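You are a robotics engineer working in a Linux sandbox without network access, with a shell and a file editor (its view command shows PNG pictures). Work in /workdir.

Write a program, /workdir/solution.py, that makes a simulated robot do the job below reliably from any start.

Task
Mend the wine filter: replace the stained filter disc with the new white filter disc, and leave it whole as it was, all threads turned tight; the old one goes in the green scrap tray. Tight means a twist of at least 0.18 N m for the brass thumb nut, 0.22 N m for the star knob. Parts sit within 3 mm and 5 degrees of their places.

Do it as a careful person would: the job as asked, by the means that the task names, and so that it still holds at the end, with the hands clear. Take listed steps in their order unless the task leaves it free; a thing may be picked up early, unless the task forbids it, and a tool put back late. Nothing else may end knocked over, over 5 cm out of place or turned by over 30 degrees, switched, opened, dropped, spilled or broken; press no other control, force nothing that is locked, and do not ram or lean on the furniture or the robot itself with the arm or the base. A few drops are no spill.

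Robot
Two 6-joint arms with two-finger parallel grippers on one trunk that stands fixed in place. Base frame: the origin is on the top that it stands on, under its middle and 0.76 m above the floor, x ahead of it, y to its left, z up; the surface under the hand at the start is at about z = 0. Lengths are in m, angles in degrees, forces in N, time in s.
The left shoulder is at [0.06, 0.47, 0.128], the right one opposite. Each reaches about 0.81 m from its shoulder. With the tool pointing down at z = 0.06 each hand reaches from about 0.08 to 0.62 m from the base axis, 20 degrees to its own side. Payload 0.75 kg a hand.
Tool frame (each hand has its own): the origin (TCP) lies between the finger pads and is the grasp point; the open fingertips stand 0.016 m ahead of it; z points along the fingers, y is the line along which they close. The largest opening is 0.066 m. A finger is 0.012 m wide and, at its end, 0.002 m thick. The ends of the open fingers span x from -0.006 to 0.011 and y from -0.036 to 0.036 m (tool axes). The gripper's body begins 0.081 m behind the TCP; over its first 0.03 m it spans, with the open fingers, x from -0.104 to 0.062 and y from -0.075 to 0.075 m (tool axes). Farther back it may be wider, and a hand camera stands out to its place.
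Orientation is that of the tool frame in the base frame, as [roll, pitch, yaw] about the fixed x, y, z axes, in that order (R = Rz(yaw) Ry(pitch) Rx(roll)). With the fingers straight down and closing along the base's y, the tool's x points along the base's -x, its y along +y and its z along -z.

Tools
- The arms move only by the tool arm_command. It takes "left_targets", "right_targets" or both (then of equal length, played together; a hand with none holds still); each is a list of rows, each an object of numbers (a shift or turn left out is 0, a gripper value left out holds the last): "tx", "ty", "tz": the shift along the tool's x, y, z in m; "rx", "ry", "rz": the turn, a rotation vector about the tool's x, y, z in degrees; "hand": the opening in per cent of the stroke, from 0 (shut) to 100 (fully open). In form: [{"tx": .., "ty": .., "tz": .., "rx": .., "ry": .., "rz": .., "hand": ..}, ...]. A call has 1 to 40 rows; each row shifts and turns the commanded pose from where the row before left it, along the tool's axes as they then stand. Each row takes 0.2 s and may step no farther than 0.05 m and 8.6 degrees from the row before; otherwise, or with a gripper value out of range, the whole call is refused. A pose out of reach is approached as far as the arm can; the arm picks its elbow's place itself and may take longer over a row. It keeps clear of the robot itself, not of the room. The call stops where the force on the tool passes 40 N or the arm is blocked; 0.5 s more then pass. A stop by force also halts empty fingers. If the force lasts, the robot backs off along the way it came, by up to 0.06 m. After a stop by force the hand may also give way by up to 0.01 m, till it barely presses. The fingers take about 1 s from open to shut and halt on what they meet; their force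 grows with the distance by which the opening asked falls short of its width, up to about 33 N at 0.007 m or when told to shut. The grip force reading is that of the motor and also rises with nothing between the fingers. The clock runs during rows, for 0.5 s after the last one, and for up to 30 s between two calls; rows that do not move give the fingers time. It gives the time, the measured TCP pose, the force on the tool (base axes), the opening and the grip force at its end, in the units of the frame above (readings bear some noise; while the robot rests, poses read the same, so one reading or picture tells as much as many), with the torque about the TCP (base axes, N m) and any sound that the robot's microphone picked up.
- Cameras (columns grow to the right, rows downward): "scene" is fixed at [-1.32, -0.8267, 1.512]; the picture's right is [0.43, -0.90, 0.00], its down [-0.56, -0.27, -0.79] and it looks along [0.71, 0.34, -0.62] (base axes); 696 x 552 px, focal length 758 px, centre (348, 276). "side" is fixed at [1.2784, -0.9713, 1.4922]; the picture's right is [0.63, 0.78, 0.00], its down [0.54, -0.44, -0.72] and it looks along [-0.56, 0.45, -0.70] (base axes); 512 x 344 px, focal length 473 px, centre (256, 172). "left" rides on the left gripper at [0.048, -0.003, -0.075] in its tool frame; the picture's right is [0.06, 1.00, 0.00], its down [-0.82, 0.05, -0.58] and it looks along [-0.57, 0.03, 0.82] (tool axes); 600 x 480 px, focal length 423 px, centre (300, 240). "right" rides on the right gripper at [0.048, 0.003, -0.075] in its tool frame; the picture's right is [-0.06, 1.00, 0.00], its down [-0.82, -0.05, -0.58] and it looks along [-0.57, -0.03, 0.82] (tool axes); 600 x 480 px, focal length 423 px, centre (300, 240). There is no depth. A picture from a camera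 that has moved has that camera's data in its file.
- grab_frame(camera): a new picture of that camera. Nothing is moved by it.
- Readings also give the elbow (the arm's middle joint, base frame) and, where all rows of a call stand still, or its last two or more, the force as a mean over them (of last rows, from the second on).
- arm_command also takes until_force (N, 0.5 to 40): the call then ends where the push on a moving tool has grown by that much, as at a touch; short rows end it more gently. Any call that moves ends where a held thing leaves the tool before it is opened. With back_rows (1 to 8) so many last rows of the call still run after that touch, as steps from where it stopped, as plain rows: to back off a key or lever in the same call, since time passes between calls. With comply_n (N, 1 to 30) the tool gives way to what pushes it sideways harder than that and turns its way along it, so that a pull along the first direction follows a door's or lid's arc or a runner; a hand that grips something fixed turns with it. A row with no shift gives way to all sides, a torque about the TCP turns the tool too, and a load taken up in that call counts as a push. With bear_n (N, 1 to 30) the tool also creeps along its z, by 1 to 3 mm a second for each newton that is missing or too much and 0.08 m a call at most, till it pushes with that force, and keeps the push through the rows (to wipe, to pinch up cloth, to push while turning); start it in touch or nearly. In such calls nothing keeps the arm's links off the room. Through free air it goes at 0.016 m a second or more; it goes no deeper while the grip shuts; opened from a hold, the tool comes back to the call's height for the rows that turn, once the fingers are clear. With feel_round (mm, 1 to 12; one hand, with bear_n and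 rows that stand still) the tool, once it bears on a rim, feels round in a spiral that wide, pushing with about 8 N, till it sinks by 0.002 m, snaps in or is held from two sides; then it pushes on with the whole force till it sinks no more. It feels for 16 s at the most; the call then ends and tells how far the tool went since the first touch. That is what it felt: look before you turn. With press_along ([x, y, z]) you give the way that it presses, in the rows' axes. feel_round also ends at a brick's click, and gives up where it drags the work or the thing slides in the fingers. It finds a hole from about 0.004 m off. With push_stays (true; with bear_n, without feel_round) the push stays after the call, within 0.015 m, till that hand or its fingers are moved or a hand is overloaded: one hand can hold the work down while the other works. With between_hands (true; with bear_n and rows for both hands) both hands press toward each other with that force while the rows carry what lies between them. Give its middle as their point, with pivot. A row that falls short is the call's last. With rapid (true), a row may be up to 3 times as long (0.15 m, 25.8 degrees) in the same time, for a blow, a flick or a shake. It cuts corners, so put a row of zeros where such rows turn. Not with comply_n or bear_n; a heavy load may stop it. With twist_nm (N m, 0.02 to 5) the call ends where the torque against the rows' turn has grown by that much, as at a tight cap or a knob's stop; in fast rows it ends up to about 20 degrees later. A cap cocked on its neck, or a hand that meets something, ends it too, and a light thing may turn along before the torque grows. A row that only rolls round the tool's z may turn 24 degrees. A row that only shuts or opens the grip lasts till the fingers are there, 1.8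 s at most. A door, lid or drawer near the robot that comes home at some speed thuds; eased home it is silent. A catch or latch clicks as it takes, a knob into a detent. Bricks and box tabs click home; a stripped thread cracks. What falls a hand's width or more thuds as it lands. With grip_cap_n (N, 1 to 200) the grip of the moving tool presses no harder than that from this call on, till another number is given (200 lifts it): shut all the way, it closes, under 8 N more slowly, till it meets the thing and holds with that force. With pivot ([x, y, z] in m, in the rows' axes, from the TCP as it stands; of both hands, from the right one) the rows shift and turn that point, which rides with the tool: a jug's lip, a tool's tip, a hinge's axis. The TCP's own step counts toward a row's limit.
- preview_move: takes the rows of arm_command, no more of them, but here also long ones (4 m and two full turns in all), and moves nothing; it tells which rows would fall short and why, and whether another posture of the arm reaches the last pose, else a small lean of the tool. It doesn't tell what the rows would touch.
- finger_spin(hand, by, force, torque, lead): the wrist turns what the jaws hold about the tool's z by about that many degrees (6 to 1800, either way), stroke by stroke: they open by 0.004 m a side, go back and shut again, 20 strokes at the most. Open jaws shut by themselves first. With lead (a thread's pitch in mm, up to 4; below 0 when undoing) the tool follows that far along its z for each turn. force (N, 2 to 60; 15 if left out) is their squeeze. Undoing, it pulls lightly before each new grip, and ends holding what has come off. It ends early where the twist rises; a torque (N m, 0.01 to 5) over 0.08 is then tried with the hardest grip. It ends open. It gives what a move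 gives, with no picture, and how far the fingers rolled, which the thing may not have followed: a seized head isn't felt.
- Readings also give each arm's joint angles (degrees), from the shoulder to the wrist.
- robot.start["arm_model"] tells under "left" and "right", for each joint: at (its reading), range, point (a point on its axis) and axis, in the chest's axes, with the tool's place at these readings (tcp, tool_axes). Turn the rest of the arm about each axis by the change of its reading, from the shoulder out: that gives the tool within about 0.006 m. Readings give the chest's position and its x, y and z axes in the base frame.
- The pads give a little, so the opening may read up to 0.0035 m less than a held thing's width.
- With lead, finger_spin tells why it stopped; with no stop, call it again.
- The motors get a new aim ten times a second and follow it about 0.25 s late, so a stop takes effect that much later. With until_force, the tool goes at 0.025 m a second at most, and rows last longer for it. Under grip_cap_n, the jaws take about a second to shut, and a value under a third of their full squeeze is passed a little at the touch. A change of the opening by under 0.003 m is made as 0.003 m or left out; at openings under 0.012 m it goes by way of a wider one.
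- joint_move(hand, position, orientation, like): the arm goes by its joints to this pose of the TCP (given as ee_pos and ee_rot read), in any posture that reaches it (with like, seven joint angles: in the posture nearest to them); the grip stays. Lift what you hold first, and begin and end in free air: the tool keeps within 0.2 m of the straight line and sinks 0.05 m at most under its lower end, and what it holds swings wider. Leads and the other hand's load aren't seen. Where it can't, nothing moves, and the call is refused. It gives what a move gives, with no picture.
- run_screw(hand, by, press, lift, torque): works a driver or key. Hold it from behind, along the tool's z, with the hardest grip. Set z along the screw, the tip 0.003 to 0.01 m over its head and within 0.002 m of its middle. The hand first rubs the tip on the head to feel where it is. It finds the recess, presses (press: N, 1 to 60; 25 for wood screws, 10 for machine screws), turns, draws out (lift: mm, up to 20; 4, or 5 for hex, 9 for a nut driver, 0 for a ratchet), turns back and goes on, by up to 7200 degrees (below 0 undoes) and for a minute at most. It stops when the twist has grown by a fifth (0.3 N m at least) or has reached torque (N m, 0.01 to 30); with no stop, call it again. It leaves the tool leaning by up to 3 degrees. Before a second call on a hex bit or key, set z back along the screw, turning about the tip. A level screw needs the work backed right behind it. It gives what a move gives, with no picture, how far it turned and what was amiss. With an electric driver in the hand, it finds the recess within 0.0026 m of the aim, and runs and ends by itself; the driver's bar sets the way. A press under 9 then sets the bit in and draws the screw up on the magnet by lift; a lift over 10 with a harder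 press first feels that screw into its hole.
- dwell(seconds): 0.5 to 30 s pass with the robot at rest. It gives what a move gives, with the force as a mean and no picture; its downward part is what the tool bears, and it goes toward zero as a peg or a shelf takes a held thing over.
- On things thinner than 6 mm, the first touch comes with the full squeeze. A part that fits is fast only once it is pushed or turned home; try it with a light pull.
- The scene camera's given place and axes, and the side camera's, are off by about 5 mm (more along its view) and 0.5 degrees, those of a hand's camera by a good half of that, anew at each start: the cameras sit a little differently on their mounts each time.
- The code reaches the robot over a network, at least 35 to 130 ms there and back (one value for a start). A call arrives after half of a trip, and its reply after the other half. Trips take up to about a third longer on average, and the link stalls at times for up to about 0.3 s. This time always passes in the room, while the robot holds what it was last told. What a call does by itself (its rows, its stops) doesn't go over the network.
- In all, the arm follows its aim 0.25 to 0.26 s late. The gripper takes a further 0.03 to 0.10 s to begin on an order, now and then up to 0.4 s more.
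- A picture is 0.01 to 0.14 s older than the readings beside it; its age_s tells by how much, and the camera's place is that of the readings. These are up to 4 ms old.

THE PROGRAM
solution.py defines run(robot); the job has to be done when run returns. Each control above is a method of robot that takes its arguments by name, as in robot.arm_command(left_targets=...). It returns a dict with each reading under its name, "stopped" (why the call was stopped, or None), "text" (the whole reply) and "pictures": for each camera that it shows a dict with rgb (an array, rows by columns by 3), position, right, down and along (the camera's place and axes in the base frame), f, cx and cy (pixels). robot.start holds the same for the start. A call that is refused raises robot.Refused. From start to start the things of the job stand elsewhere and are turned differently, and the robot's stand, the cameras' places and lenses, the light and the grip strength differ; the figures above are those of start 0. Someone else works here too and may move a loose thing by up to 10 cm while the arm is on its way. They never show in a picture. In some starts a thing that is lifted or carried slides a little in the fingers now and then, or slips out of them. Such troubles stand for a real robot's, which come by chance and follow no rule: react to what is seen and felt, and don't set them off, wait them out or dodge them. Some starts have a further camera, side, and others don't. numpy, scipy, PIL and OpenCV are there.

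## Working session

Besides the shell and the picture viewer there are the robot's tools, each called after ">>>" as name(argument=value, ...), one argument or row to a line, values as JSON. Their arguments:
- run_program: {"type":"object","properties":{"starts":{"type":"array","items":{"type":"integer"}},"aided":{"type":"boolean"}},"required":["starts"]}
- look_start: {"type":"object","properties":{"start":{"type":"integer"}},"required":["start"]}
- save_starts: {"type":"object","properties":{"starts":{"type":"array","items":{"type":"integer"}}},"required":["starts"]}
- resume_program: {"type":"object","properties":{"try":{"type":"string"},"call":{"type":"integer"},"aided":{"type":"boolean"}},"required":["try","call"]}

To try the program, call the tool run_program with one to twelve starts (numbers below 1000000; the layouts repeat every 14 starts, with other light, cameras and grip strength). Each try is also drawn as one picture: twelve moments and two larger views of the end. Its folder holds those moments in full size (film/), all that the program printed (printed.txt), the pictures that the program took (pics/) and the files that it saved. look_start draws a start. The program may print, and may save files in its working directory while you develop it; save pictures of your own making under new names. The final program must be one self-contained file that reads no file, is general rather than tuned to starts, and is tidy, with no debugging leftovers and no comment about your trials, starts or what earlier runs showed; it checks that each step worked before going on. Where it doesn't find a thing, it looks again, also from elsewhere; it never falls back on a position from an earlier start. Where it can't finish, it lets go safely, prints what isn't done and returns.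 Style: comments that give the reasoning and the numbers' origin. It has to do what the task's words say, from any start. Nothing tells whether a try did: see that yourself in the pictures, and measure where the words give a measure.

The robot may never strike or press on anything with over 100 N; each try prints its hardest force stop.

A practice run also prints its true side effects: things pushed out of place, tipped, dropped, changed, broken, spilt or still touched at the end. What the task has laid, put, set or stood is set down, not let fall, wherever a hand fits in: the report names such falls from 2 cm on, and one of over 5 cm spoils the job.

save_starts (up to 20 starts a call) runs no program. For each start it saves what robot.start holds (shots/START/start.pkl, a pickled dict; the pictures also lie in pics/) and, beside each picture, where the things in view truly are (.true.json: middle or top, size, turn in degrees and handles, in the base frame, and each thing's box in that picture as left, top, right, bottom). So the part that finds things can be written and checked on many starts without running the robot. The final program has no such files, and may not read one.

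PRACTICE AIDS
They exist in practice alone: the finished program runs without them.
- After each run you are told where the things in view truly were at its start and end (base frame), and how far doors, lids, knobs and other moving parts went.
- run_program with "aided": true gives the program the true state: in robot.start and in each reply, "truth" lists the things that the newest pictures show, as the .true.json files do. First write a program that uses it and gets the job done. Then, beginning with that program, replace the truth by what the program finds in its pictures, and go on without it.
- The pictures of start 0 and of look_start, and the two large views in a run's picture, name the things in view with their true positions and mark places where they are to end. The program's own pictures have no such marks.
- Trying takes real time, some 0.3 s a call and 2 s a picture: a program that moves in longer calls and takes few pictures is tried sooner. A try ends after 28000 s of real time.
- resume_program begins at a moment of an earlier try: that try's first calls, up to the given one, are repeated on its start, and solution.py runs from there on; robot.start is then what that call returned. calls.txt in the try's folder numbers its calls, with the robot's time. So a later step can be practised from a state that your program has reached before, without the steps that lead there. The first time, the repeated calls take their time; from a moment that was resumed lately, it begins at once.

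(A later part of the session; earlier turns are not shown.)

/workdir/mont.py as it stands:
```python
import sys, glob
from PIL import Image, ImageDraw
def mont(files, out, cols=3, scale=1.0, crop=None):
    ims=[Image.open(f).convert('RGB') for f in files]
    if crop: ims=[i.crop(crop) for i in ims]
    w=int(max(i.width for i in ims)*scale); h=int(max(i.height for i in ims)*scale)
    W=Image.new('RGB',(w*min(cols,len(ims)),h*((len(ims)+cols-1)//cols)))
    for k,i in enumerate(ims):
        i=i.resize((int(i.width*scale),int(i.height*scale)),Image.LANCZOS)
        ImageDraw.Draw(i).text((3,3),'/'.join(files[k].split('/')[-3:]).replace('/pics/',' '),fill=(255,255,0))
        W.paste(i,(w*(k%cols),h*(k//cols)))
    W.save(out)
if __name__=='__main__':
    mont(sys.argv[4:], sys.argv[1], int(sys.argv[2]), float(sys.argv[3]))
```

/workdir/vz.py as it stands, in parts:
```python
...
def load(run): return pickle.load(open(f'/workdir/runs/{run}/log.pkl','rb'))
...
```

View /workdir/v/a.png

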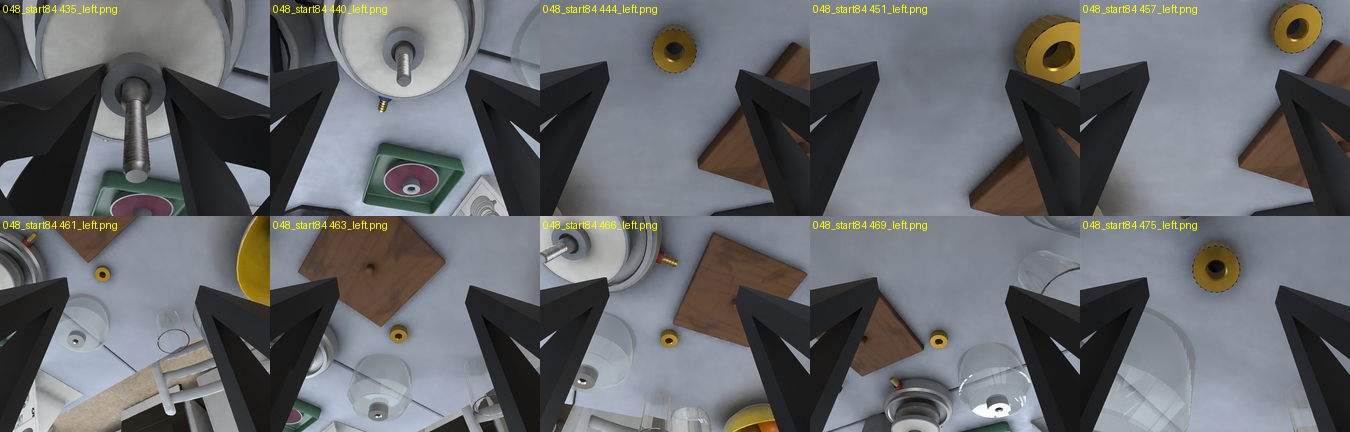

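>>> run_program(
  starts=[96,97,98,99,100,101,102,103,104,105,106,107],
)

```text
start 96: the program ran to its end; ended at 981 s after 752 calls; force stops 0; side effects: none; picture: runs/049_start96/film.png
truly, at the start (base frame, m): white filter disc middle [0.195, -0.007, 0.048], turned -90.0 degrees; white filter disc middle [0.22, 0.208, 0.028], turned -90.0 degrees; filter dome middle [0.195, -0.007, 0.078], turned -90.0 degrees; star knob middle [0.195, -0.007, 0.14], turned -90.0 degrees; stained filter disc middle [0.195, -0.007, 0.076], turned -90.0 degrees; green scrap tray top [0.25, -0.226, 0.004], turned -83.0 degrees; scrap tray middle [0.25, -0.226, 0.014], turned -83.0 degrees; disc board middle [0.22, 0.208, 0.015], turned -90.0 degrees; wine filter base middle [0.195, -0.007, 0.067], turned -90.0 degrees; wine filter leaflet middle [0.503, -0.405, 0.133], turned -89.0 degrees; water carafe middle [0.56, 0.278, 0.105], turned 180.0 degrees; glass middle [0.564, 0.172, 0.045], turned -177.0 degrees
truly, at the end (base frame, m): white filter disc middle [0.195, -0.008, 0.048], turned -90.0 degrees; white filter disc middle [0.195, -0.007, 0.076], turned -107.0 degrees; filter dome middle [0.195, -0.008, 0.078], turned -89.0 degrees; brass thumb nut middle [0.195, -0.007, 0.097], turned 20.0 degrees; star knob middle [0.195, -0.007, 0.139], turned 14.0 degrees; stained filter disc middle [0.253, -0.22, 0.018], turned -112.0 degrees; green scrap tray top [0.25, -0.226, 0.004], turned -83.0 degrees; wine filter leaflet middle [0.503, -0.405, 0.133], turned -89.0 degrees; orange middle [0.47, 0.463, 0.038], turned -178.0 degrees; scrap tray middle [0.25, -0.226, 0.014], turned -83.0 degrees; fruit bowl middle [0.505, 0.453, 0.036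], turned 180.0 degrees; disc board middle [0.22, 0.208, 0.015], turned -90.0 degrees; apple middle [0.542, 0.454, 0.037], turned -179.0 degrees; water carafe middle [0.56, 0.278, 0.105], turned 180.0 degrees
Trying again: the dome doesn't go on
The filter is mended.

start 97: the program ran to its end; ended at 1074 s after 801 calls; force stops 0; side effects: none; picture: runs/049_start97/film.png
truly, at the start (base frame, m): white filter disc middle [0.245, -0.007, 0.048], turned -90.0 degrees; white filter disc middle [0.27, 0.208, 0.028], turned -90.0 degrees; filter dome middle [0.245, -0.007, 0.078], turned -90.0 degrees; brass thumb nut middle [0.245, -0.007, 0.097], turned -90.0 degrees; star knob middle [0.245, -0.007, 0.14], turned -90.0 degrees; stained filter disc middle [0.245, -0.007, 0.076], turned -90.0 degrees; green scrap tray top [0.31, -0.251, 0.004], turned -85.0 degrees; wine filter base middle [0.245, -0.007, 0.067], turned -90.0 degrees; disc board middle [0.27, 0.208, 0.015], turned -90.0 degrees; scrap tray middle [0.31, -0.251, 0.014], turned -85.0 degrees; glass middle [0.576, 0.135, 0.045], turned 173.0 degrees; water carafe middle [0.61, 0.278, 0.105], turned 180.0 degrees
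truly, at the end (base frame, m): white filter disc middle [0.246, -0.007, 0.048], turned -91.0 degrees; white filter disc middle [0.246, -0.007, 0.076], turned -109.0 degrees; filter dome middle [0.245, -0.006, 0.078], turned -89.0 degrees; brass thumb nut middle [0.245, -0.007, 0.097], turned 41.0 degrees; star knob middle [0.245, -0.007, 0.139], turned 19.0 degrees; stained filter disc middle [0.314, -0.249, 0.018], turned -122.0 degrees; green scrap tray top [0.31, -0.251, 0.004], turned -85.0 degrees; wine filter leaflet middle [0.55, -0.396, 0.133], turned -90.0 degrees; scrap tray middle [0.31, -0.251, 0.014], turned -85.0 degrees; orange middle [0.52, 0.463, 0.038], turned -178.0 degrees; disc board middle [0.269, 0.209, 0.015], turned -90.0 degrees; fruit bowl middle [0.555, 0.453, 0.036], turned 180.0 degrees; apple middle [0.592, 0.454, 0.037], turned -179.0 degrees; water carafe middle [0.61, 0.278, 0.105], turned 180.0 degrees
Trying again: the thumb nut slipped from the fingers
The filter is mended.

start 98: the program ran to its end; ended at 1063 s after 763 calls; force stops 0; side effects: none; picture: runs/049_start98/film.png
truly, at the start (base frame, m): white filter disc middle [0.145, 0.043, 0.048], turned -90.0 degrees; white filter disc middle [0.17, 0.258, 0.028], turned -90.0 degrees; filter dome middle [0.145, 0.043, 0.078], turned -90.0 degrees; brass thumb nut middle [0.145, 0.043, 0.097], turned -90.0 degrees; star knob middle [0.145, 0.043, 0.14], turned -90.0 degrees; stained filter disc middle [0.145, 0.043, 0.076], turned -90.0 degrees; green scrap tray top [0.22, -0.211, 0.004], turned -92.0 degrees; wine filter leaflet middle [0.45, -0.38, 0.133], turned -88.0 degrees; disc board middle [0.17, 0.258, 0.015], turned -90.0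 degrees; glass middle [0.465, 0.227, 0.045], turned -171.0 degrees; water carafe middle [0.51, 0.328, 0.105], turned 180.0 degrees; wine filter base middle [0.145, 0.043, 0.067], turned -90.0 degrees; orange middle [0.42, 0.513, 0.038], turned -177.0 degrees; scrap tray middle [0.22, -0.211, 0.014], turned -92.0 degrees; fruit bowl middle [0.455, 0.503, 0.036], turned -180.0 degrees; apple middle [0.492, 0.504, 0.037], turned -179.0 degrees
truly, at the end (base frame, m): white filter disc middle [0.145, 0.043, 0.048], turned -90.0 degrees; white filter disc middle [0.145, 0.042, 0.076], turned -101.0 degrees; filter dome middle [0.145, 0.044, 0.078], turned -91.0 degrees; brass thumb nut middle [0.145, 0.043, 0.097], turned 17.0 degrees; star knob middle [0.145, 0.043, 0.139], turned 13.0 degrees; stained filter disc middle [0.222, -0.203, 0.018], turned -108.0 degrees; green scrap tray top [0.22, -0.211, 0.004], turned -92.0 degrees; wine filter leaflet middle [0.45, -0.38, 0.133], turned -88.0 degrees; orange middle [0.42, 0.513, 0.038], turned -177.0 degrees; fruit bowl middle [0.455, 0.503, 0.036], turned -180.0 degrees; water carafe middle [0.51, 0.328, 0.105], turned 180.0 degrees; apple middle [0.492, 0.504, 0.037], turned -179.0 degrees; disc board middle [0.17, 0.258, 0.015], turned -90.0 degrees; scrap tray middle [0.22, -0.211, 0.014], turned -92.0 degrees; glass middle [0.465, 0.227, 0.045], turned -171.0 degrees
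The filter is mended.

start 99: the program ran to its end; ended at 1045 s after 796 calls; force stops 0; side effects: none; picture: runs/049_start99/film.png
truly, at the start (base frame, m): white filter disc middle [0.245, -0.007, 0.048], turned -90.0 degrees; white filter disc middle [0.27, 0.208, 0.028], turned -90.0 degrees; filter dome middle [0.245, -0.007, 0.078], turned -90.0 degrees; brass thumb nut middle [0.245, -0.007, 0.097], turned -90.0 degrees; star knob middle [0.245, -0.007, 0.14], turned -90.0 degrees; stained filter disc middle [0.245, -0.007, 0.076], turned -90.0 degrees; green scrap tray top [0.314, -0.229, 0.004], turned -102.0 degrees; wine filter base middle [0.245, -0.007, 0.067], turned -90.0 degrees; disc board middle [0.27, 0.208, 0.015], turned -90.0 degrees; scrap tray middle [0.314, -0.229, 0.014], turned -102.0 degrees; glass middle [0.603, 0.15, 0.045], turned -170.0 degrees; water carafe middle [0.61, 0.278, 0.105], turned 180.0 degrees
truly, at the end (base frame, m): white filter disc middle [0.245, -0.007, 0.048], turned -91.0 degrees; white filter disc middle [0.245, -0.006, 0.076], turned -109.0 degrees; filter dome middle [0.244, -0.006, 0.078], turned -89.0 degrees; brass thumb nut middle [0.245, -0.007, 0.097], turned 26.0 degrees; star knob middle [0.245, -0.007, 0.139], turned 20.0 degrees; stained filter disc middle [0.319, -0.226, 0.018], turned -115.0 degrees; green scrap tray top [0.314, -0.229, 0.004], turned -102.0 degrees; wine filter leaflet middle [0.54, -0.415, 0.133], turned -89.0 degrees; scrap tray middle [0.314, -0.229, 0.014], turned -102.0 degrees; orange middle [0.52, 0.463, 0.038], turned -178.0 degrees; disc board middle [0.268, 0.21, 0.015], turned -90.0 degrees; fruit bowl middle [0.555, 0.453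, 0.036], turned 180.0 degrees; apple middle [0.592, 0.454, 0.037], turned -179.0 degrees; water carafe middle [0.61, 0.278, 0.105], turned 180.0 degrees
The filter is mended.

start 100: the program ran to its end; ended at 1042 s after 795 calls; force stops 0; side effects: none; picture: runs/049_start100/film.png
truly, at the start (base frame, m): white filter disc middle [0.245, -0.007, 0.048], turned -90.0 degrees; white filter disc middle [0.27, 0.208, 0.028], turned -90.0 degrees; filter dome middle [0.245, -0.007, 0.078], turned -90.0 degrees; brass thumb nut middle [0.245, -0.007, 0.097], turned -90.0 degrees; star knob middle [0.245, -0.007, 0.14], turned -90.0 degrees; stained filter disc middle [0.245, -0.007, 0.076], turned -90.0 degrees; green scrap tray top [0.302, -0.224, 0.004], turned -81.0 degrees; scrap tray middle [0.302, -0.224, 0.014], turned -81.0 degrees; wine filter base middle [0.245, -0.007, 0.067], turned -90.0 degrees; disc board middle [0.27, 0.208, 0.015], turned -90.0 degrees; wine filter leaflet middle [0.549, -0.402, 0.133], turned -94.0 degrees; glass middle [0.598, 0.129, 0.045], turned 169.0 degrees; water carafe middle [0.61, 0.278, 0.105], turned 180.0 degrees
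truly, at the end (base frame, m): white filter disc middle [0.245, -0.007, 0.048], turned -91.0 degrees; white filter disc middle [0.244, -0.006, 0.076], turned -110.0 degrees; filter dome middle [0.245, -0.007, 0.078], turned -94.0 degrees; brass thumb nut middle [0.245, -0.007, 0.097], turned 27.0 degrees; star knob middle [0.245, -0.007, 0.139], turned 22.0 degrees; stained filter disc middle [0.305, -0.218, 0.018], turned -113.0 degrees; green scrap tray top [0.302, -0.224, 0.004], turned -81.0 degrees; wine filter leaflet middle [0.549, -0.402, 0.133], turned -94.0 degrees; orange middle [0.503, 0.466, 0.038], turned -177.0 degrees; scrap tray middle [0.302, -0.224, 0.014], turned -81.0 degrees; disc board middle [0.269, 0.21, 0.015], turned -90.0 degrees; fruit bowl middle [0.539, 0.456, 0.036], turned -180.0 degrees; apple middle [0.576, 0.458, 0.037], turned -179.0 degrees; water carafe middle [0.61, 0.278, 0.105], turned 180.0 degrees
Trying again: the dome wasn't gripped
The filter is mended.

start 101: the program ran to its end; ended at 759 s after 574 calls; force stops 0; side effects: none; picture: runs/049_start101/film.png
truly, at the start (base frame, m): white filter disc middle [0.245, -0.007, 0.048], turned -90.0 degrees; white filter disc middle [0.27, 0.208, 0.028], turned -90.0 degrees; filter dome middle [0.245, -0.007, 0.078], turned -90.0 degrees; brass thumb nut middle [0.245, -0.007, 0.097], turned -90.0 degrees; star knob middle [0.245, -0.007, 0.14], turned -90.0 degrees; stained filter disc middle [0.245, -0.007, 0.076], turned -90.0 degrees; green scrap tray top [0.269, -0.274, 0.004], turned -92.0 degrees; disc board middle [0.27, 0.208, 0.015], turned -90.0 degrees; wine filter base middle [0.245, -0.007, 0.067], turned -90.0 degrees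; scrap tray middle [0.269, -0.274, 0.014], turned -92.0 degrees; glass middle [0.585, 0.134, 0.045], turned -176.0 degrees; water carafe middle [0.61, 0.278, 0.105], turned 180.0 degrees; wine filter leaflet middle [0.553, -0.396, 0.133], turned -90.0 degrees
truly, at the end (base frame, m): white filter disc middle [0.245, -0.007, 0.048], turned -90.0 degrees; white filter disc middle [0.244, -0.006, 0.076], turned -108.0 degrees; filter dome middle [0.092, 0.175, 0.048], turned -102.0 degrees; brass thumb nut middle [0.252, 0.116, 0.015], turned 112.0 degrees; star knob middle [0.427, 0.173, 0.014], turned 69.0 degrees; stained filter disc middle [0.272, -0.269, 0.018], turned -116.0 degrees; green scrap tray top [0.27, -0.274, 0.004], turned -92.0 degrees; scrap tray middle [0.27, -0.274, 0.014], turned -92.0 degrees; wine filter leaflet middle [0.553, -0.396, 0.133], turned -90.0 degrees; orange middle [0.52, 0.463, 0.038], turned -178.0 degrees; disc board middle [0.269, 0.214, 0.015], turned -90.0 degrees; fruit bowl middle [0.555, 0.453, 0.036], turned 180.0 degrees; apple middle [0.592, 0.454, 0.037], turned -179.0 degrees; water carafe middle [0.61, 0.278, 0.105], turned 180.0 degrees
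Trying again: the thumb nut slipped from the fingers
Trying again: the thumb nut wasn't gripped
Trying again: the thumb nut wasn't gripped
Trying again: the thumb nut wasn't gripped
Stopped: the thumb nut lies where the hand can't take it. Not done: tighten the thumb nut; put on the dome; tighten the star knob; take the hands away.

start 102: the program ran to its end; ended at 1060 s after 784 calls; force stops 0; side effects: none; picture: runs/049_start102/film.png
truly, at the start (base frame, m): white filter disc middle [0.245, -0.007, 0.048], turned -90.0 degrees; white filter disc middle [0.27, 0.208, 0.028], turned -90.0 degrees; filter dome middle [0.245, -0.007, 0.078], turned -90.0 degrees; brass thumb nut middle [0.245, -0.007, 0.097], turned -90.0 degrees; star knob middle [0.245, -0.007, 0.14], turned -90.0 degrees; stained filter disc middle [0.245, -0.007, 0.076], turned -90.0 degrees; green scrap tray top [0.313, -0.248, 0.004], turned -80.0 degrees; disc board middle [0.27, 0.208, 0.015], turned -90.0 degrees; wine filter base middle [0.245, -0.007, 0.067], turned -90.0 degrees; scrap tray middle [0.313, -0.248, 0.014], turned -80.0 degrees; glass middle [0.597, 0.131, 0.045], turned 156.0 degrees; water carafe middle [0.61, 0.278, 0.105], turned 180.0 degrees
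truly, at the end (base frame, m): white filter disc middle [0.245, -0.007, 0.048], turned -91.0 degrees; white filter disc middle [0.245, -0.006, 0.076], turned -108.0 degrees; filter dome middle [0.245, -0.006, 0.078], turned -97.0 degrees; brass thumb nut middle [0.245, -0.007, 0.097], turned 25.0 degrees; star knob middle [0.245, -0.007, 0.139], turned 17.0 degrees; stained filter disc middle [0.319, -0.245, 0.018], turned -118.0 degrees; green scrap tray top [0.313, -0.248, 0.004], turned -80.0 degrees; wine filter leaflet middle [0.552, -0.424, 0.133], turned -90.0 degrees; scrap tray middle [0.313, -0.248, 0.014], turned -80.0 degrees; orange middle [0.52, 0.463, 0.038], turned -177.0 degrees; disc board middle [0.269, 0.209, 0.015], turned -90.0 degrees; fruit bowl middle [0.555, 0.453, 0.036], turned -180.0 degrees; apple middle [0.592, 0.454, 0.037], turned -179.0 degrees; water carafe middle [0.61, 0.278, 0.105], turned 180.0 degrees
Trying again: the dome wasn't gripped
The filter is mended.

start 103: the program ran to its end; ended at 1105 s after 765 calls; force stops 0; side effects: none; picture: runs/049_start103/film.png
truly, at the start (base frame, m): white filter disc middle [0.245, -0.007, 0.048], turned -90.0 degrees; white filter disc middle [0.27, 0.208, 0.028], turned -90.0 degrees; filter dome middle [0.245, -0.007, 0.078], turned -90.0 degrees; brass thumb nut middle [0.245, -0.007, 0.097], turned -90.0 degrees; star knob middle [0.245, -0.007, 0.14], turned -90.0 degrees; stained filter disc middle [0.245, -0.007, 0.076], turned -90.0 degrees; green scrap tray top [0.296, -0.219, 0.004], turned -93.0 degrees; wine filter base middle [0.245, -0.007, 0.067], turned -90.0 degrees; scrap tray middle [0.296, -0.219, 0.014], turned -93.0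 degrees; disc board middle [0.27, 0.208, 0.015], turned -90.0 degrees; glass middle [0.591, 0.125, 0.045], turned -175.0 degrees; wine filter leaflet middle [0.538, -0.439, 0.133], turned -89.0 degrees; water carafe middle [0.61, 0.278, 0.105], turned 180.0 degrees
truly, at the end (base frame, m): white filter disc middle [0.246, -0.008, 0.048], turned -91.0 degrees; white filter disc middle [0.245, -0.008, 0.076], turned -110.0 degrees; filter dome middle [0.245, -0.008, 0.078], turned -86.0 degrees; brass thumb nut middle [0.245, -0.007, 0.097], turned 26.0 degrees; star knob middle [0.245, -0.007, 0.139], turned 23.0 degrees; stained filter disc middle [0.302, -0.209, 0.018], turned -116.0 degrees; green scrap tray top [0.296, -0.219, 0.004], turned -93.0 degrees; wine filter leaflet middle [0.538, -0.439, 0.133], turned -89.0 degrees; orange middle [0.52, 0.463, 0.038], turned -178.0 degrees; scrap tray middle [0.296, -0.219, 0.014], turned -93.0 degrees; disc board middle [0.269, 0.207, 0.015], turned -90.0 degrees; fruit bowl middle [0.555, 0.453, 0.036], turned 180.0 degrees; apple middle [0.592, 0.454, 0.037], turned -179.0 degrees; water carafe middle [0.61, 0.278, 0.105], turned 180.0 degrees
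Trying again: the stained disc slipped from the fingers
The filter is mended.

start 104: the program ran to its end; ended at 1029 s after 770 calls; force stops 0; side effects: none; picture: runs/049_start104/film.png
truly, at the start (base frame, m): white filter disc middle [0.145, 0.043, 0.048], turned -90.0 degrees; white filter disc middle [0.17, 0.258, 0.028], turned -90.0 degrees; filter dome middle [0.145, 0.043, 0.078], turned -90.0 degrees; brass thumb nut middle [0.145, 0.043, 0.097], turned -90.0 degrees; star knob middle [0.145, 0.043, 0.14], turned -90.0 degrees; stained filter disc middle [0.145, 0.043, 0.076], turned -90.0 degrees; green scrap tray top [0.224, -0.19, 0.004], turned -76.0 degrees; wine filter leaflet middle [0.454, -0.378, 0.133], turned -88.0 degrees; disc board middle [0.17, 0.258, 0.015], turned -90.0 degrees; glass middle [0.492, 0.22, 0.045], turned -159.0 degrees; water carafe middle [0.51, 0.328, 0.105], turned 180.0 degrees; wine filter base middle [0.145, 0.043, 0.067], turned -90.0 degrees; orange middle [0.42, 0.513, 0.038], turned -177.0 degrees; scrap tray middle [0.224, -0.19, 0.014], turned -76.0 degrees; fruit bowl middle [0.455, 0.503, 0.036], turned -180.0 degrees; apple middle [0.492, 0.504, 0.037], turned -179.0 degrees
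truly, at the end (base frame, m): white filter disc middle [0.144, 0.044, 0.048], turned -92.0 degrees; white filter disc middle [0.143, 0.043, 0.076], turned -107.0 degrees; filter dome middle [0.143, 0.044, 0.078], turned -92.0 degrees; brass thumb nut middle [0.144, 0.044, 0.097], turned 16.0 degrees; star knob middle [0.144, 0.044, 0.139], turned 11.0 degrees; stained filter disc middle [0.223, -0.184, 0.018], turned -110.0 degrees; green scrap tray top [0.224, -0.19, 0.004], turned -76.0 degrees; wine filter leaflet middle [0.454, -0.378, 0.133], turned -88.0 degrees; orange middle [0.42, 0.513, 0.038], turned -177.0 degrees; water carafe middle [0.51, 0.328, 0.105], turned 180.0 degrees; fruit bowl middle [0.455, 0.503, 0.036], turned -180.0 degrees; apple middle [0.492, 0.504, 0.037], turned -179.0 degrees; disc board middle [0.17, 0.258, 0.015], turned -90.0 degrees; scrap tray middle [0.224, -0.19, 0.014], turned -76.0 degrees; glass middle [0.492, 0.22, 0.045], turned -159.0 degrees
The filter is mended.

start 105: the program ran to its end; ended at 1079 s after 796 calls; force stops 0; side effects: none; picture: runs/049_start105/film.png
truly, at the start (base frame, m): white filter disc middle [0.245, -0.007, 0.048], turned -90.0 degrees; white filter disc middle [0.27, 0.208, 0.028], turned -90.0 degrees; filter dome middle [0.245, -0.007, 0.078], turned -90.0 degrees; brass thumb nut middle [0.245, -0.007, 0.097], turned -90.0 degrees; star knob middle [0.245, -0.007, 0.14], turned -90.0 degrees; stained filter disc middle [0.245, -0.007, 0.076], turned -90.0 degrees; green scrap tray top [0.302, -0.233, 0.004], turned -84.0 degrees; scrap tray middle [0.302, -0.233, 0.014], turned -84.0 degrees; wine filter base middle [0.245, -0.007, 0.067], turned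 -90.0 degrees; disc board middle [0.27, 0.208, 0.015], turned -90.0 degrees; wine filter leaflet middle [0.55, -0.404, 0.133], turned -91.0 degrees; glass middle [0.584, 0.127, 0.045], turned -154.0 degrees; water carafe middle [0.61, 0.278, 0.105], turned 180.0 degrees
truly, at the end (base frame, m): white filter disc middle [0.245, -0.007, 0.048], turned -90.0 degrees; white filter disc middle [0.245, -0.006, 0.076], turned -108.0 degrees; filter dome middle [0.245, -0.006, 0.078], turned -88.0 degrees; brass thumb nut middle [0.245, -0.006, 0.097], turned 25.0 degrees; star knob middle [0.245, -0.006, 0.139], turned 15.0 degrees; stained filter disc middle [0.306, -0.227, 0.018], turned -114.0 degrees; green scrap tray top [0.302, -0.233, 0.004], turned -84.0 degrees; wine filter leaflet middle [0.55, -0.404, 0.133], turned -91.0 degrees; orange middle [0.52, 0.463, 0.038], turned -178.0 degrees; scrap tray middle [0.302, -0.233, 0.014], turned -84.0 degrees; disc board middle [0.269, 0.209, 0.015], turned -90.0 degrees; fruit bowl middle [0.555, 0.453, 0.036], turned 180.0 degrees; apple middle [0.592, 0.454, 0.037], turned -179.0 degrees; water carafe middle [0.61, 0.278, 0.105], turned 180.0 degrees
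Trying again: the dome doesn't go on
The filter is mended.

start 106: the program ran to its end; ended at 989 s after 717 calls; force stops 0; side effects: none; picture: runs/049_start106/film.png
truly, at the start (base frame, m): white filter disc middle [0.245, -0.007, 0.048], turned -90.0 degrees; white filter disc middle [0.27, 0.208, 0.028], turned -90.0 degrees; filter dome middle [0.245, -0.007, 0.078], turned -90.0 degrees; brass thumb nut middle [0.245, -0.007, 0.097], turned -90.0 degrees; star knob middle [0.245, -0.007, 0.14], turned -90.0 degrees; stained filter disc middle [0.245, -0.007, 0.076], turned -90.0 degrees; green scrap tray top [0.304, -0.253, 0.004], turned -75.0 degrees; scrap tray middle [0.304, -0.253, 0.014], turned -75.0 degrees; wine filter base middle [0.245, -0.007, 0.067], turned -90.0 degrees; disc board middle [0.27, 0.208, 0.015], turned -90.0 degrees; wine filter leaflet middle [0.559, -0.429, 0.133], turned -91.0 degrees; glass middle [0.601, 0.155, 0.045], turned -169.0 degrees; water carafe middle [0.61, 0.278, 0.105], turned 180.0 degrees
truly, at the end (base frame, m): white filter disc middle [0.246, -0.006, 0.048], turned -89.0 degrees; white filter disc middle [0.247, -0.005, 0.076], turned -110.0 degrees; filter dome middle [0.245, -0.006, 0.078], turned -90.0 degrees; brass thumb nut middle [0.246, -0.006, 0.097], turned -3.0 degrees; star knob middle [0.246, -0.006, 0.139], turned 23.0 degrees; stained filter disc middle [0.311, -0.249, 0.018], turned -117.0 degrees; green scrap tray top [0.304, -0.252, 0.004], turned -75.0 degrees; scrap tray middle [0.304, -0.252, 0.014], turned -75.0 degrees; wine filter leaflet middle [0.559, -0.429, 0.133], turned -91.0 degrees; orange middle [0.52, 0.463, 0.038], turned -178.0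 degrees; disc board middle [0.271, 0.208, 0.015], turned -90.0 degrees; fruit bowl middle [0.555, 0.453, 0.036], turned 180.0 degrees; apple middle [0.592, 0.454, 0.037], turned -179.0 degrees; water carafe middle [0.61, 0.278, 0.105], turned 180.0 degrees
The filter is mended.

start 107: the program ran to its end; ended at 997 s after 727 calls; force stops 0; side effects: none; picture: runs/049_start107/film.png
truly, at the start (base frame, m): white filter disc middle [0.145, 0.043, 0.048], turned -90.0 degrees; white filter disc middle [0.17, 0.258, 0.028], turned -90.0 degrees; filter dome middle [0.145, 0.043, 0.078], turned -90.0 degrees; brass thumb nut middle [0.145, 0.043, 0.097], turned -90.0 degrees; star knob middle [0.145, 0.043, 0.14], turned -90.0 degrees; stained filter disc middle [0.145, 0.043, 0.076], turned -90.0 degrees; green scrap tray top [0.213, -0.173, 0.004], turned -95.0 degrees; wine filter leaflet middle [0.451, -0.391, 0.133], turned -91.0 degrees; disc board middle [0.17, 0.258, 0.015], turned -90.0 degrees; water carafe middle [0.51, 0.328, 0.105], turned 180.0 degrees; glass middle [0.494, 0.215, 0.045], turned 159.0 degrees; wine filter base middle [0.145, 0.043, 0.067], turned -90.0 degrees; scrap tray middle [0.213, -0.173, 0.014], turned -95.0 degrees; orange middle [0.42, 0.513, 0.038], turned -177.0 degrees
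truly, at the end (base frame, m): white filter disc middle [0.145, 0.044, 0.048], turned -90.0 degrees; white filter disc middle [0.145, 0.043, 0.076], turned -107.0 degrees; filter dome middle [0.145, 0.043, 0.078], turned -91.0 degrees; brass thumb nut middle [0.145, 0.044, 0.097], turned 20.0 degrees; star knob middle [0.145, 0.044, 0.139], turned 13.0 degrees; stained filter disc middle [0.213, -0.165, 0.018], turned -107.0 degrees; green scrap tray top [0.214, -0.173, 0.004], turned -95.0 degrees; wine filter leaflet middle [0.451, -0.391, 0.133], turned -91.0 degrees; orange middle [0.42, 0.513, 0.038], turned -177.0 degrees; fruit bowl middle [0.455, 0.503, 0.036], turned -180.0 degrees; water carafe middle [0.51, 0.328, 0.105], turned 180.0 degrees; apple middle [0.492, 0.504, 0.037], turned -179.0 degrees; disc board middle [0.17, 0.257, 0.015], turned -90.0 degrees; scrap tray middle [0.214, -0.173, 0.014], turned -95.0 degrees; glass middle [0.494, 0.215, 0.045], turned 159.0 degrees
The filter is mended.
```

```bash
cd /workdir; ls runs/049_start101/pics | grep png | tr '\n' ' ' | cut -c600-1800; echo; grep grab_frame runs/049_start101/calls.txt | awk '{printf "%s@%s ", $1,$2}' | cut -c450-; cat hook.py
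```

```text
ight.png 361_right.png 367_right.png 383_right.png 395_right.png 398_right.png 401_left.png 404_left.png 410_left.png 419_left.png 436_left.png 441_left.png 445_left.png 449_left.png 451_left.png 455_left.png 458_left.png 463_left.png 478_left.png 492_left.png 497_left.png 514_left.png 516_left.png 519_left.png 522_left.png 526_left.png 544_left.png 546_left.png 549_left.png 552_left.png 558_left.png 575_left.png 577_left.png 580_left.png 584_left.png 589_left.png 605_left.png 607_left.png 610_left.png 614_left.png 

 361@483.1 366@487.1 375@498.5 391@513.0 396@517.7 400@525.7 404@532.0 406@534.3 409@538.4 412@544.2 417@551.8 431@567.6 445@583.8 450@587.7 466@608.6 468@611.7 471@615.7 474@622.3 478@628.6 495@647.3 497@650.4 500@654.4 503@661.1 508@670.3 525@688.2 527@691.4 530@695.4 533@702.1 538@710.6 554@728.1 556@731.5 559@735.6 562@742.1 
import pickle, numpy as np
np.set_printoptions(suppress=True, precision=4, linewidth=250)
P=None
def mm(v): return (np.asarray(v)*1000).round(1)
def say(*a):
    if P is None:
        if VERBOSE: print(*a)
        return
    with open('dbg.txt','a') as f: print('%d %.0f'%(len(P.log)-1,P.t),*a,file=f)
VERBOSE=False
def saw(arm):
    import sys
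    f=sys._getframe(2); tag=f.f_code.co_name+' '+getattr(f.f_locals.get('part'),'name','')
    P.views.append((tag,arm.side,len(P.log)-1,arm.q.copy(),arm.errors.copy(),arm.opening))
    say('#',tag,changed(P.log[-1][2].get('truth')))
class Proxy:
    def __init__(s, robot):
        global P; P=s; _last.clear()
        s._r = robot; s.views = []; s.start = robot.start; s.Refused = robot.Refused; s.log = [('start', {}, robot.start)]; s.t=0
    def __getattr__(s, name):
        def call(**kw):
            r = getattr(s._r, name)(**kw); q=dict(r); s.t=r.get('t',s.t)
            q['pictures']={k:{a:b for a,b in p.items() if a!='rgb'} for k,p in r.get('pictures',{}).items()}
            s.log.append((name, kw, q))
            e=[l for l in r['text'].split('\n') if not l.startswith(('t:','left_','right_','chest','head','left joints','right joints'))]
            if name!='grab_frame' and e: say('EVENT',str(e)[:260])
            return r
        return call
    def finish(s):
        if any(r[2].get('truth') for r in s.log[:1]):
            r=s._r.grab_frame(camera='scene'); say('# end',changed(r.get('truth')))
        pickle.dump(s.log, open('log.pkl', 'wb')); pickle.dump(s.views, open('views.pkl', 'wb'))
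_last={}
def changed(truth):
    out=[]
    for t in truth or []:
        if 'centre' not in t: continue
        n=t['name'].replace('filter ','').replace('brass thumb ','').replace('star ','').replace('wine ','').replace(' disc','')
        v=(tuple(round(x*1000) for x in t['centre']),t.get('tilt'),t.get('yaw'))
        if v not in _last.setdefault(n,[]):
            _last[n]=(_last[n]+[v])[-(2 if n=='white' else 1):]; out.append('%s %s t%s y%s'%(n,*v))
    return '; '.join(out)
def restore(robot, run, start, call, foot):
    """Hands as they were at that call of an earlier run."""
    import glob, dbgsol
    d=glob.glob('/workdir/runs/%03d_start%s'%(run,start))[0]
    log,views=pickle.load(open(d+'/log.pkl','rb')),pickle.load(open(d+'/views.pkl','rb'))
    class R: start=log[0][2]
    hands=[]
    for side in ('left','right'):
        h=dbgsol.Hand(R,side,0.29 if side=='left' else 0.2); h.arm.robot=robot
        mine=[v for v in views if v[1]==side]
        if mine: h.arm.errors=mine[-1][4].copy()
        h.arm.read(robot.start); h.arm.wake(); h.foot=np.array(foot); hands.append(h)
    robot.log[0]=('start',{},log[0][2])
    return hands
def counter(name):
    import os
    f='/workdir/%s.cnt'%name; n=int(open(f).read()) if os.path.exists(f) else 0
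    open(f,'w').write(str(n+1)); return n
def truth_of(robot,name,cams=('scene','side','left')):
    for c in cams:
        try: r=robot._r.grab_frame(camera=c)
        except Exception: continue
        t=[t for t in r['truth'] if t['name'].endswith(name) and 'centre' in t and abs(t['centre'][2]-0.048)+abs(t['centre'][0]-0.245)+abs(t['centre'][1]+0.007)>0.005]
        if t: return t[0]
```

```bash
cd /workdir && p=runs/049_start101/pics; python3 mont.py v/a.png 5 0.5 $p/{436,441,445,449,451,455,458,463,478,492,497,514,516,519,522,526,544,546,549,552,558,575,577,580,584,589,605,607,610,614}_left.png
```

```text
(no output)
```

View /workdir/v/a.png

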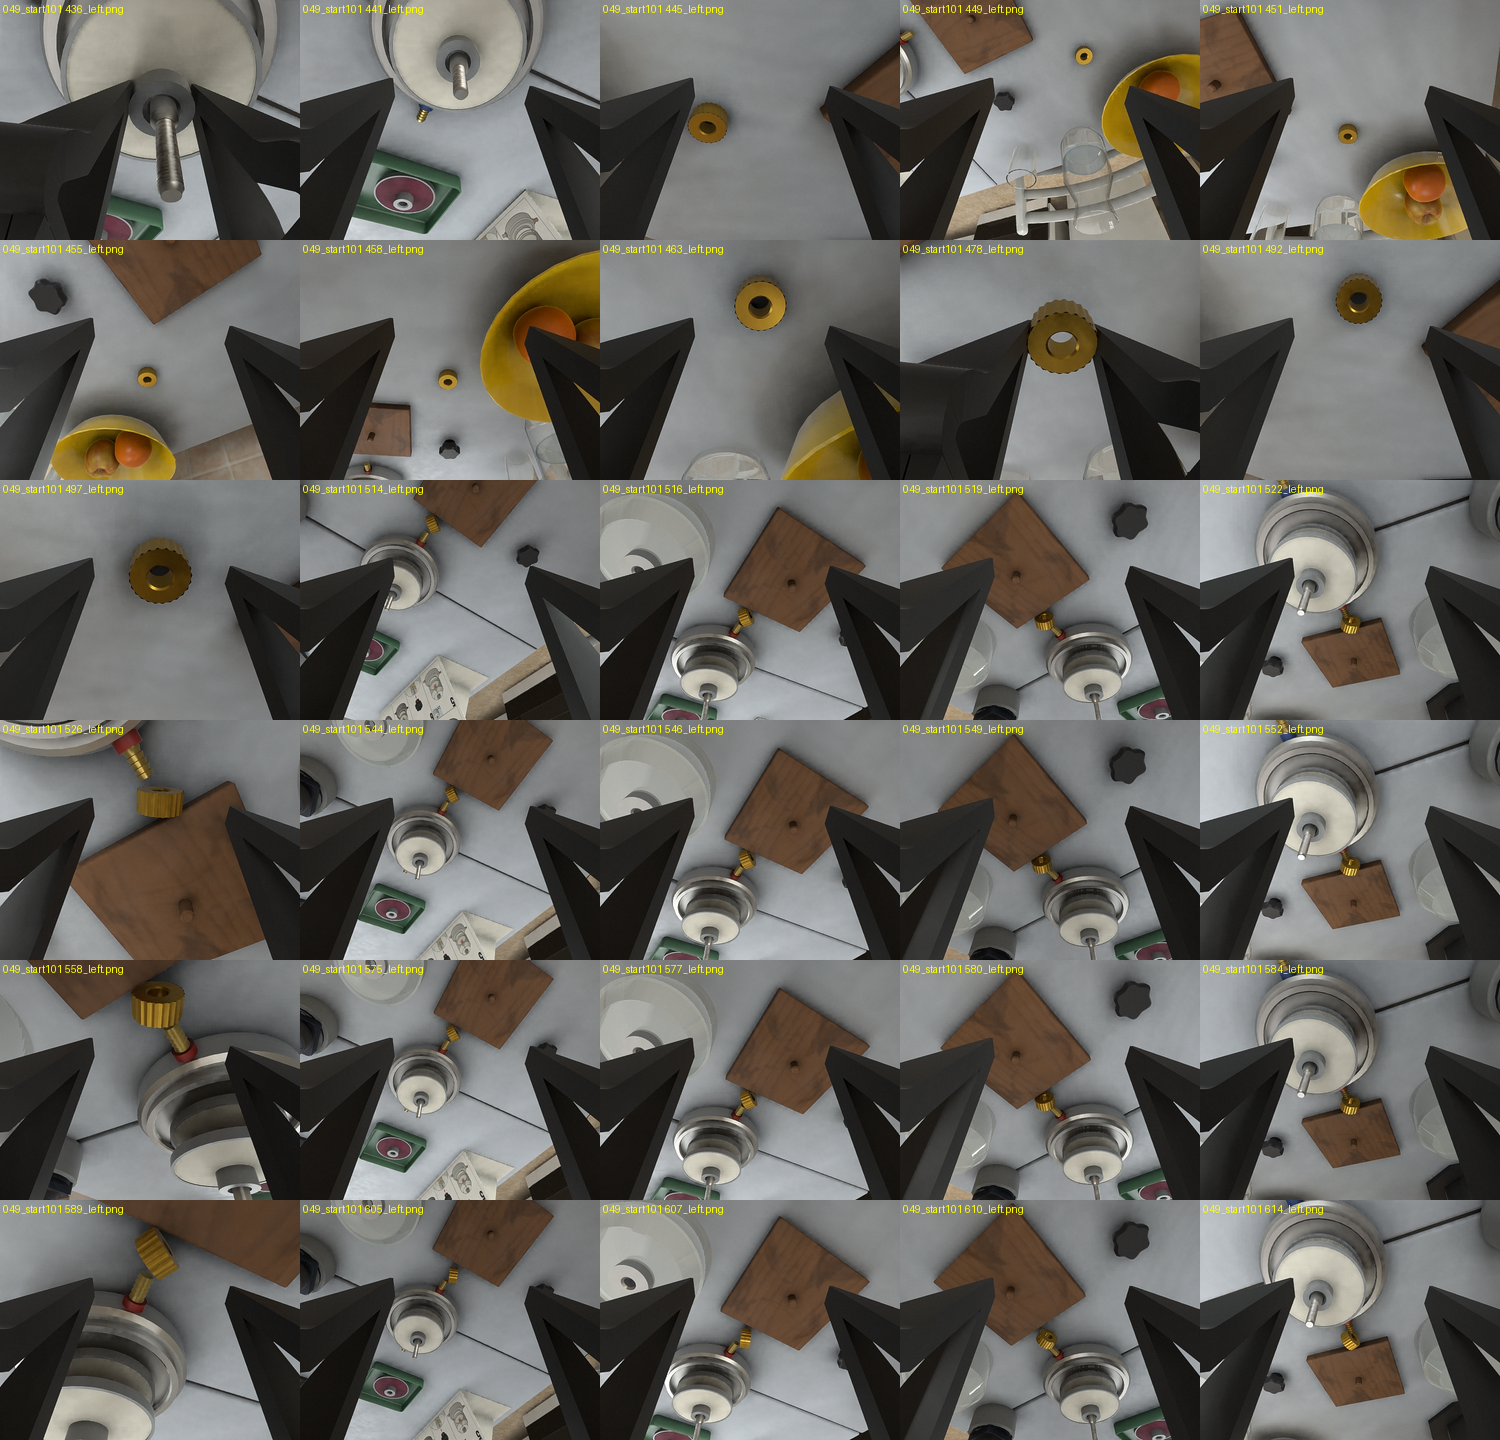

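```bash
cd /workdir && for s in 96 105; do ls runs/049_start$s/pics | grep png | tr '\n' ' ' | sed 's/_left.png//g; s/_right.png/r/g' | cut -c200-1800; echo; done
```

```text
2r 366r 368r 374r 388r 399r 402r 405 408 413 423 438 444 448 453 462 475 484 496 511 525 540 557 585 588 594 603 613 617 632 635 638 643 653 669 674 677 684 696 705 714 729 741 753 766 778 808 

1r 353r 357r 359r 363r 376r 387r 390r 394 397 402 415 431 436 440 446 455 467 477 490 500 513 555 592 620 624 629 639 647 652 668 671 674 679 687 698 704 708 717 726 733 743 754 764 779 791 825 853 
```

```bash
cd /workdir && p=runs/049_start96/pics; q=runs/049_start105/pics; python3 mont.py v/a.png 5 0.5 $p/{588,594,603,613,617,632,635,638,643,653}_left.png $q/{624,629,639,647,652,668,671,674,679,687}_left.png
```

```text
(no output)
```

View /workdir/v/a.png

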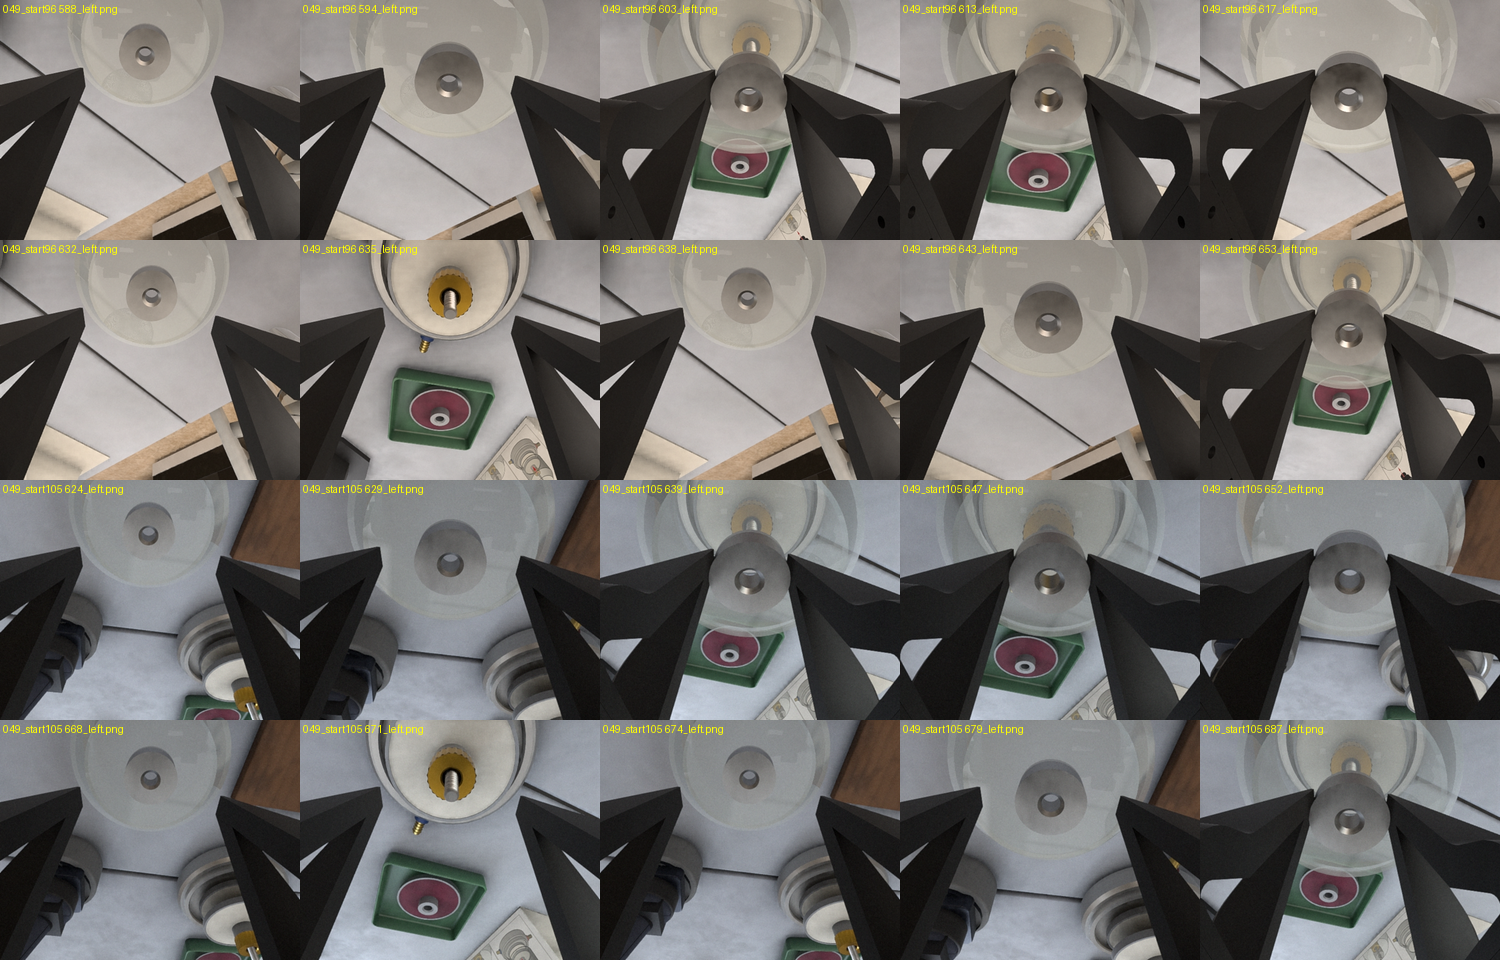

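```bash
cd /workdir && cat ex_chaos.py; cat off.py; cat t_plan.py | head -40; python3 - <<'E'
import json,glob
f=sorted(glob.glob('/workdir/shots/*/pics/*scene*.true.json'))[0]
for t in json.load(open(f)) if isinstance(json.load(open(f)),list) else json.load(open(f))['things']:
    if 'base' in t['name'] or 'board' in t['name']: print(t)
E
```

```text
import sys; sys.path.insert(0,'/workdir')
import dbgsol as S
from dbgsol import *
ODDS={'star knob':0.6,'dome':0.6,'thumb nut':0.4,'stained disc':0.5,'new disc':0.4}
def run(robot):
    rng=np.random.default_rng(int(abs(robot.start['pictures']['scene']['position'][0])*1e6))
    done=set(); send0=Arm.send
    def send(self,told,hand=None,still=1,**o):
        f,g=sys._getframe(2).f_code.co_name,sys._getframe(3).f_code.co_name
        if self.load and f=='move' and g in('put_down','thread_on') and len(told)>6 and (self.load,g) not in done:
            part=self.load; done.add((part,g))
            if rng.random()<ODDS[part.name] and not (part is NEW and g=='put_down'):
                k=rng.integers(1,len(told)-1); rows=[]
                for n,q in enumerate(told[:k+2]):
                    new=self.rows_between(self.q_told,q); self.q_told=q
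                    if n==k: new[0]['hand']=100
                    rows+=new
                self.read(self.robot.arm_command(**{self.side+'_targets':rows})); self.load=None
                say('CHAOS',part.name,g,k,len(told),mm(self.tcp))
                raise Slipped('the %s was dropped'%part.name)
        return send0(self,told,hand,still,**o)
    Arm.send=send
    S.run(robot)
import glob,pickle,sys
from dbgsol import *
import hook
from PIL import Image
class Run:
    def __init__(s,run,start=None):
        s.dir=d=sorted(glob.glob('/workdir/runs/%03d_start%s'%(run,'*' if start is None else start)))[0]
        s.log,s.views=pickle.load(open(d+'/log.pkl','rb')),pickle.load(open(d+'/views.pkl','rb'))
        class R: start=s.log[0][2]
        s.arms={k:Arm(R,k) for k in ('left','right')}
    def rgb(s,n,side):
        files=sorted(glob.glob(s.dir+'/pics/*.png'),key=lambda f:int(f.split('/')[-1].split('_')[0])); grabs=[i for i,l in enumerate(s.log) if l[0]=='grab_frame']
        import json; want=s.log[n][2]['pictures'][side]; f=[f for f in files if side in f and (lambda j:np.allclose(j['position'],want['position'],atol=1e-4) and np.allclose(j['right'],want['right'],atol=1e-4) and j.get('age_s')==want.get('age_s'))(json.load(open(f[:-3]+'json')))][0]
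        return np.array(Image.open(f).convert('RGB'))
    def view(s,n):
        tag,side,i,q,err,op=[v for v in s.views if v[2]==n][0][:6]; a=s.arms[side]; a.q,a.errors,a.opening=q,err,op
        pic=dict(s.log[i][2]['pictures'][side]); pic['rgb']=s.rgb(i,side); v=a.view_of(pic); v.tool=a.pose(); v.truth=s.log[i][2].get('truth'); v.tag=tag; v.arm=a
        return v
def crop(v,c,half=110,scale=3,rings=(),axes=np.eye(3),gain=1.0,img=None):
    u=np.round(v.project(np.array(c))).astype(int); M=np.float32([[scale,0,-(u[0]-half)*scale],[0,scale,-(u[1]-half)*scale]])
    im=cv2.warpAffine(np.clip((v.raw if img is None else img)*float(gain),0,255).astype(np.uint8),M,(2*half*scale,)*2,flags=cv2.INTER_CUBIC)
    for r in rings:
        P=c+r.points@axes.T
        if r.half: P=P[r.half*((v.place-P)*(r.outward@axes.T)).sum(1)>0]
        for p in v.project(P): cv2.circle(im,tuple(np.round((p-u+half)*scale).astype(int)),1,(255,0,0) if r.coarse else (0,255,0),-1)
    return im
def sheet(ims,c,name='a',width=1400):
    ims=list(ims)
    while len(ims)%c: ims.append(ims[0]*0)
    im=np.vstack([np.hstack(ims[i:i+c]) for i in range(0,len(ims),c)]); s=min(1,width/im.shape[1])
    Image.fromarray(cv2.resize(im,None,fx=s,fy=s,interpolation=cv2.INTER_AREA)).save('/workdir/v/%s.png'%name)
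import pickle,sys,time
from dbgsol import *
import hook
class R: start=pickle.load(open('/workdir/shots/1/start.pkl','rb'))
h=Hand(R,'left',.29); h.foot=np.array([.195,-.007,0]); h.board=h.foot+[.025,.215,0]; h.places[NEW]=h.board+UP*.042; h.stack=[LOWER,OLD,NUT]
for p in (DOME,KNOB,NUT): h.reserve(p)
h.places[KNOB]=h.spots[KNOB]+UP*.027
print({p.name:mm(s) for p,s in h.spots.items()})
for c in ([.06,.17],[.36,.05],[.0,.3],[.1,.09],[.3,-.13]):
    out=[]
    for a in range(0,360,45):
        axes=between(UP,toward(a*RAD)); fit=Fit(np.r_[c,.063]+axes[:,2]*.055,axes,1)
        h.arm.q=h.arm.joints_for(np.array([.2,.2,.2]),h.arm.down(np.array([.2,.2,.2])),h.arm.q)
        try:
            tcp,spin,lean=h.choose_grip(DOME,fit,[]); ax=h.arm.down(tcp,spin,lean); held=axes[:,2]@ax
            out.append('%d:l%d ask%d r%d'%(a,lean/RAD,np.arctan2(held[0],-held[2])/RAD,1e3*h.room(tcp,ax,h.things(DOME))))
        except Failed as e: out.append('%d:--'%a)
    print(c,' | '.join(out))
{'name': 'disc board', 'centre': [0.17, 0.258, 0.015], 'size': [0.15, 0.15, 0.03], 'yaw': -90.0, 'tilt': 0, 'foot_top_z': [0.0, 0.03], 'box': [208, 278, 265, 321]}
{'name': 'wine filter base', 'centre': [0.145, 0.043, 0.067], 'size': [0.215, 0.16, 0.134], 'yaw': -90.0, 'tilt': 0, 'foot_top_z': [0.0, 0.134], 'box': [266, 304, 331, 342]}
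```

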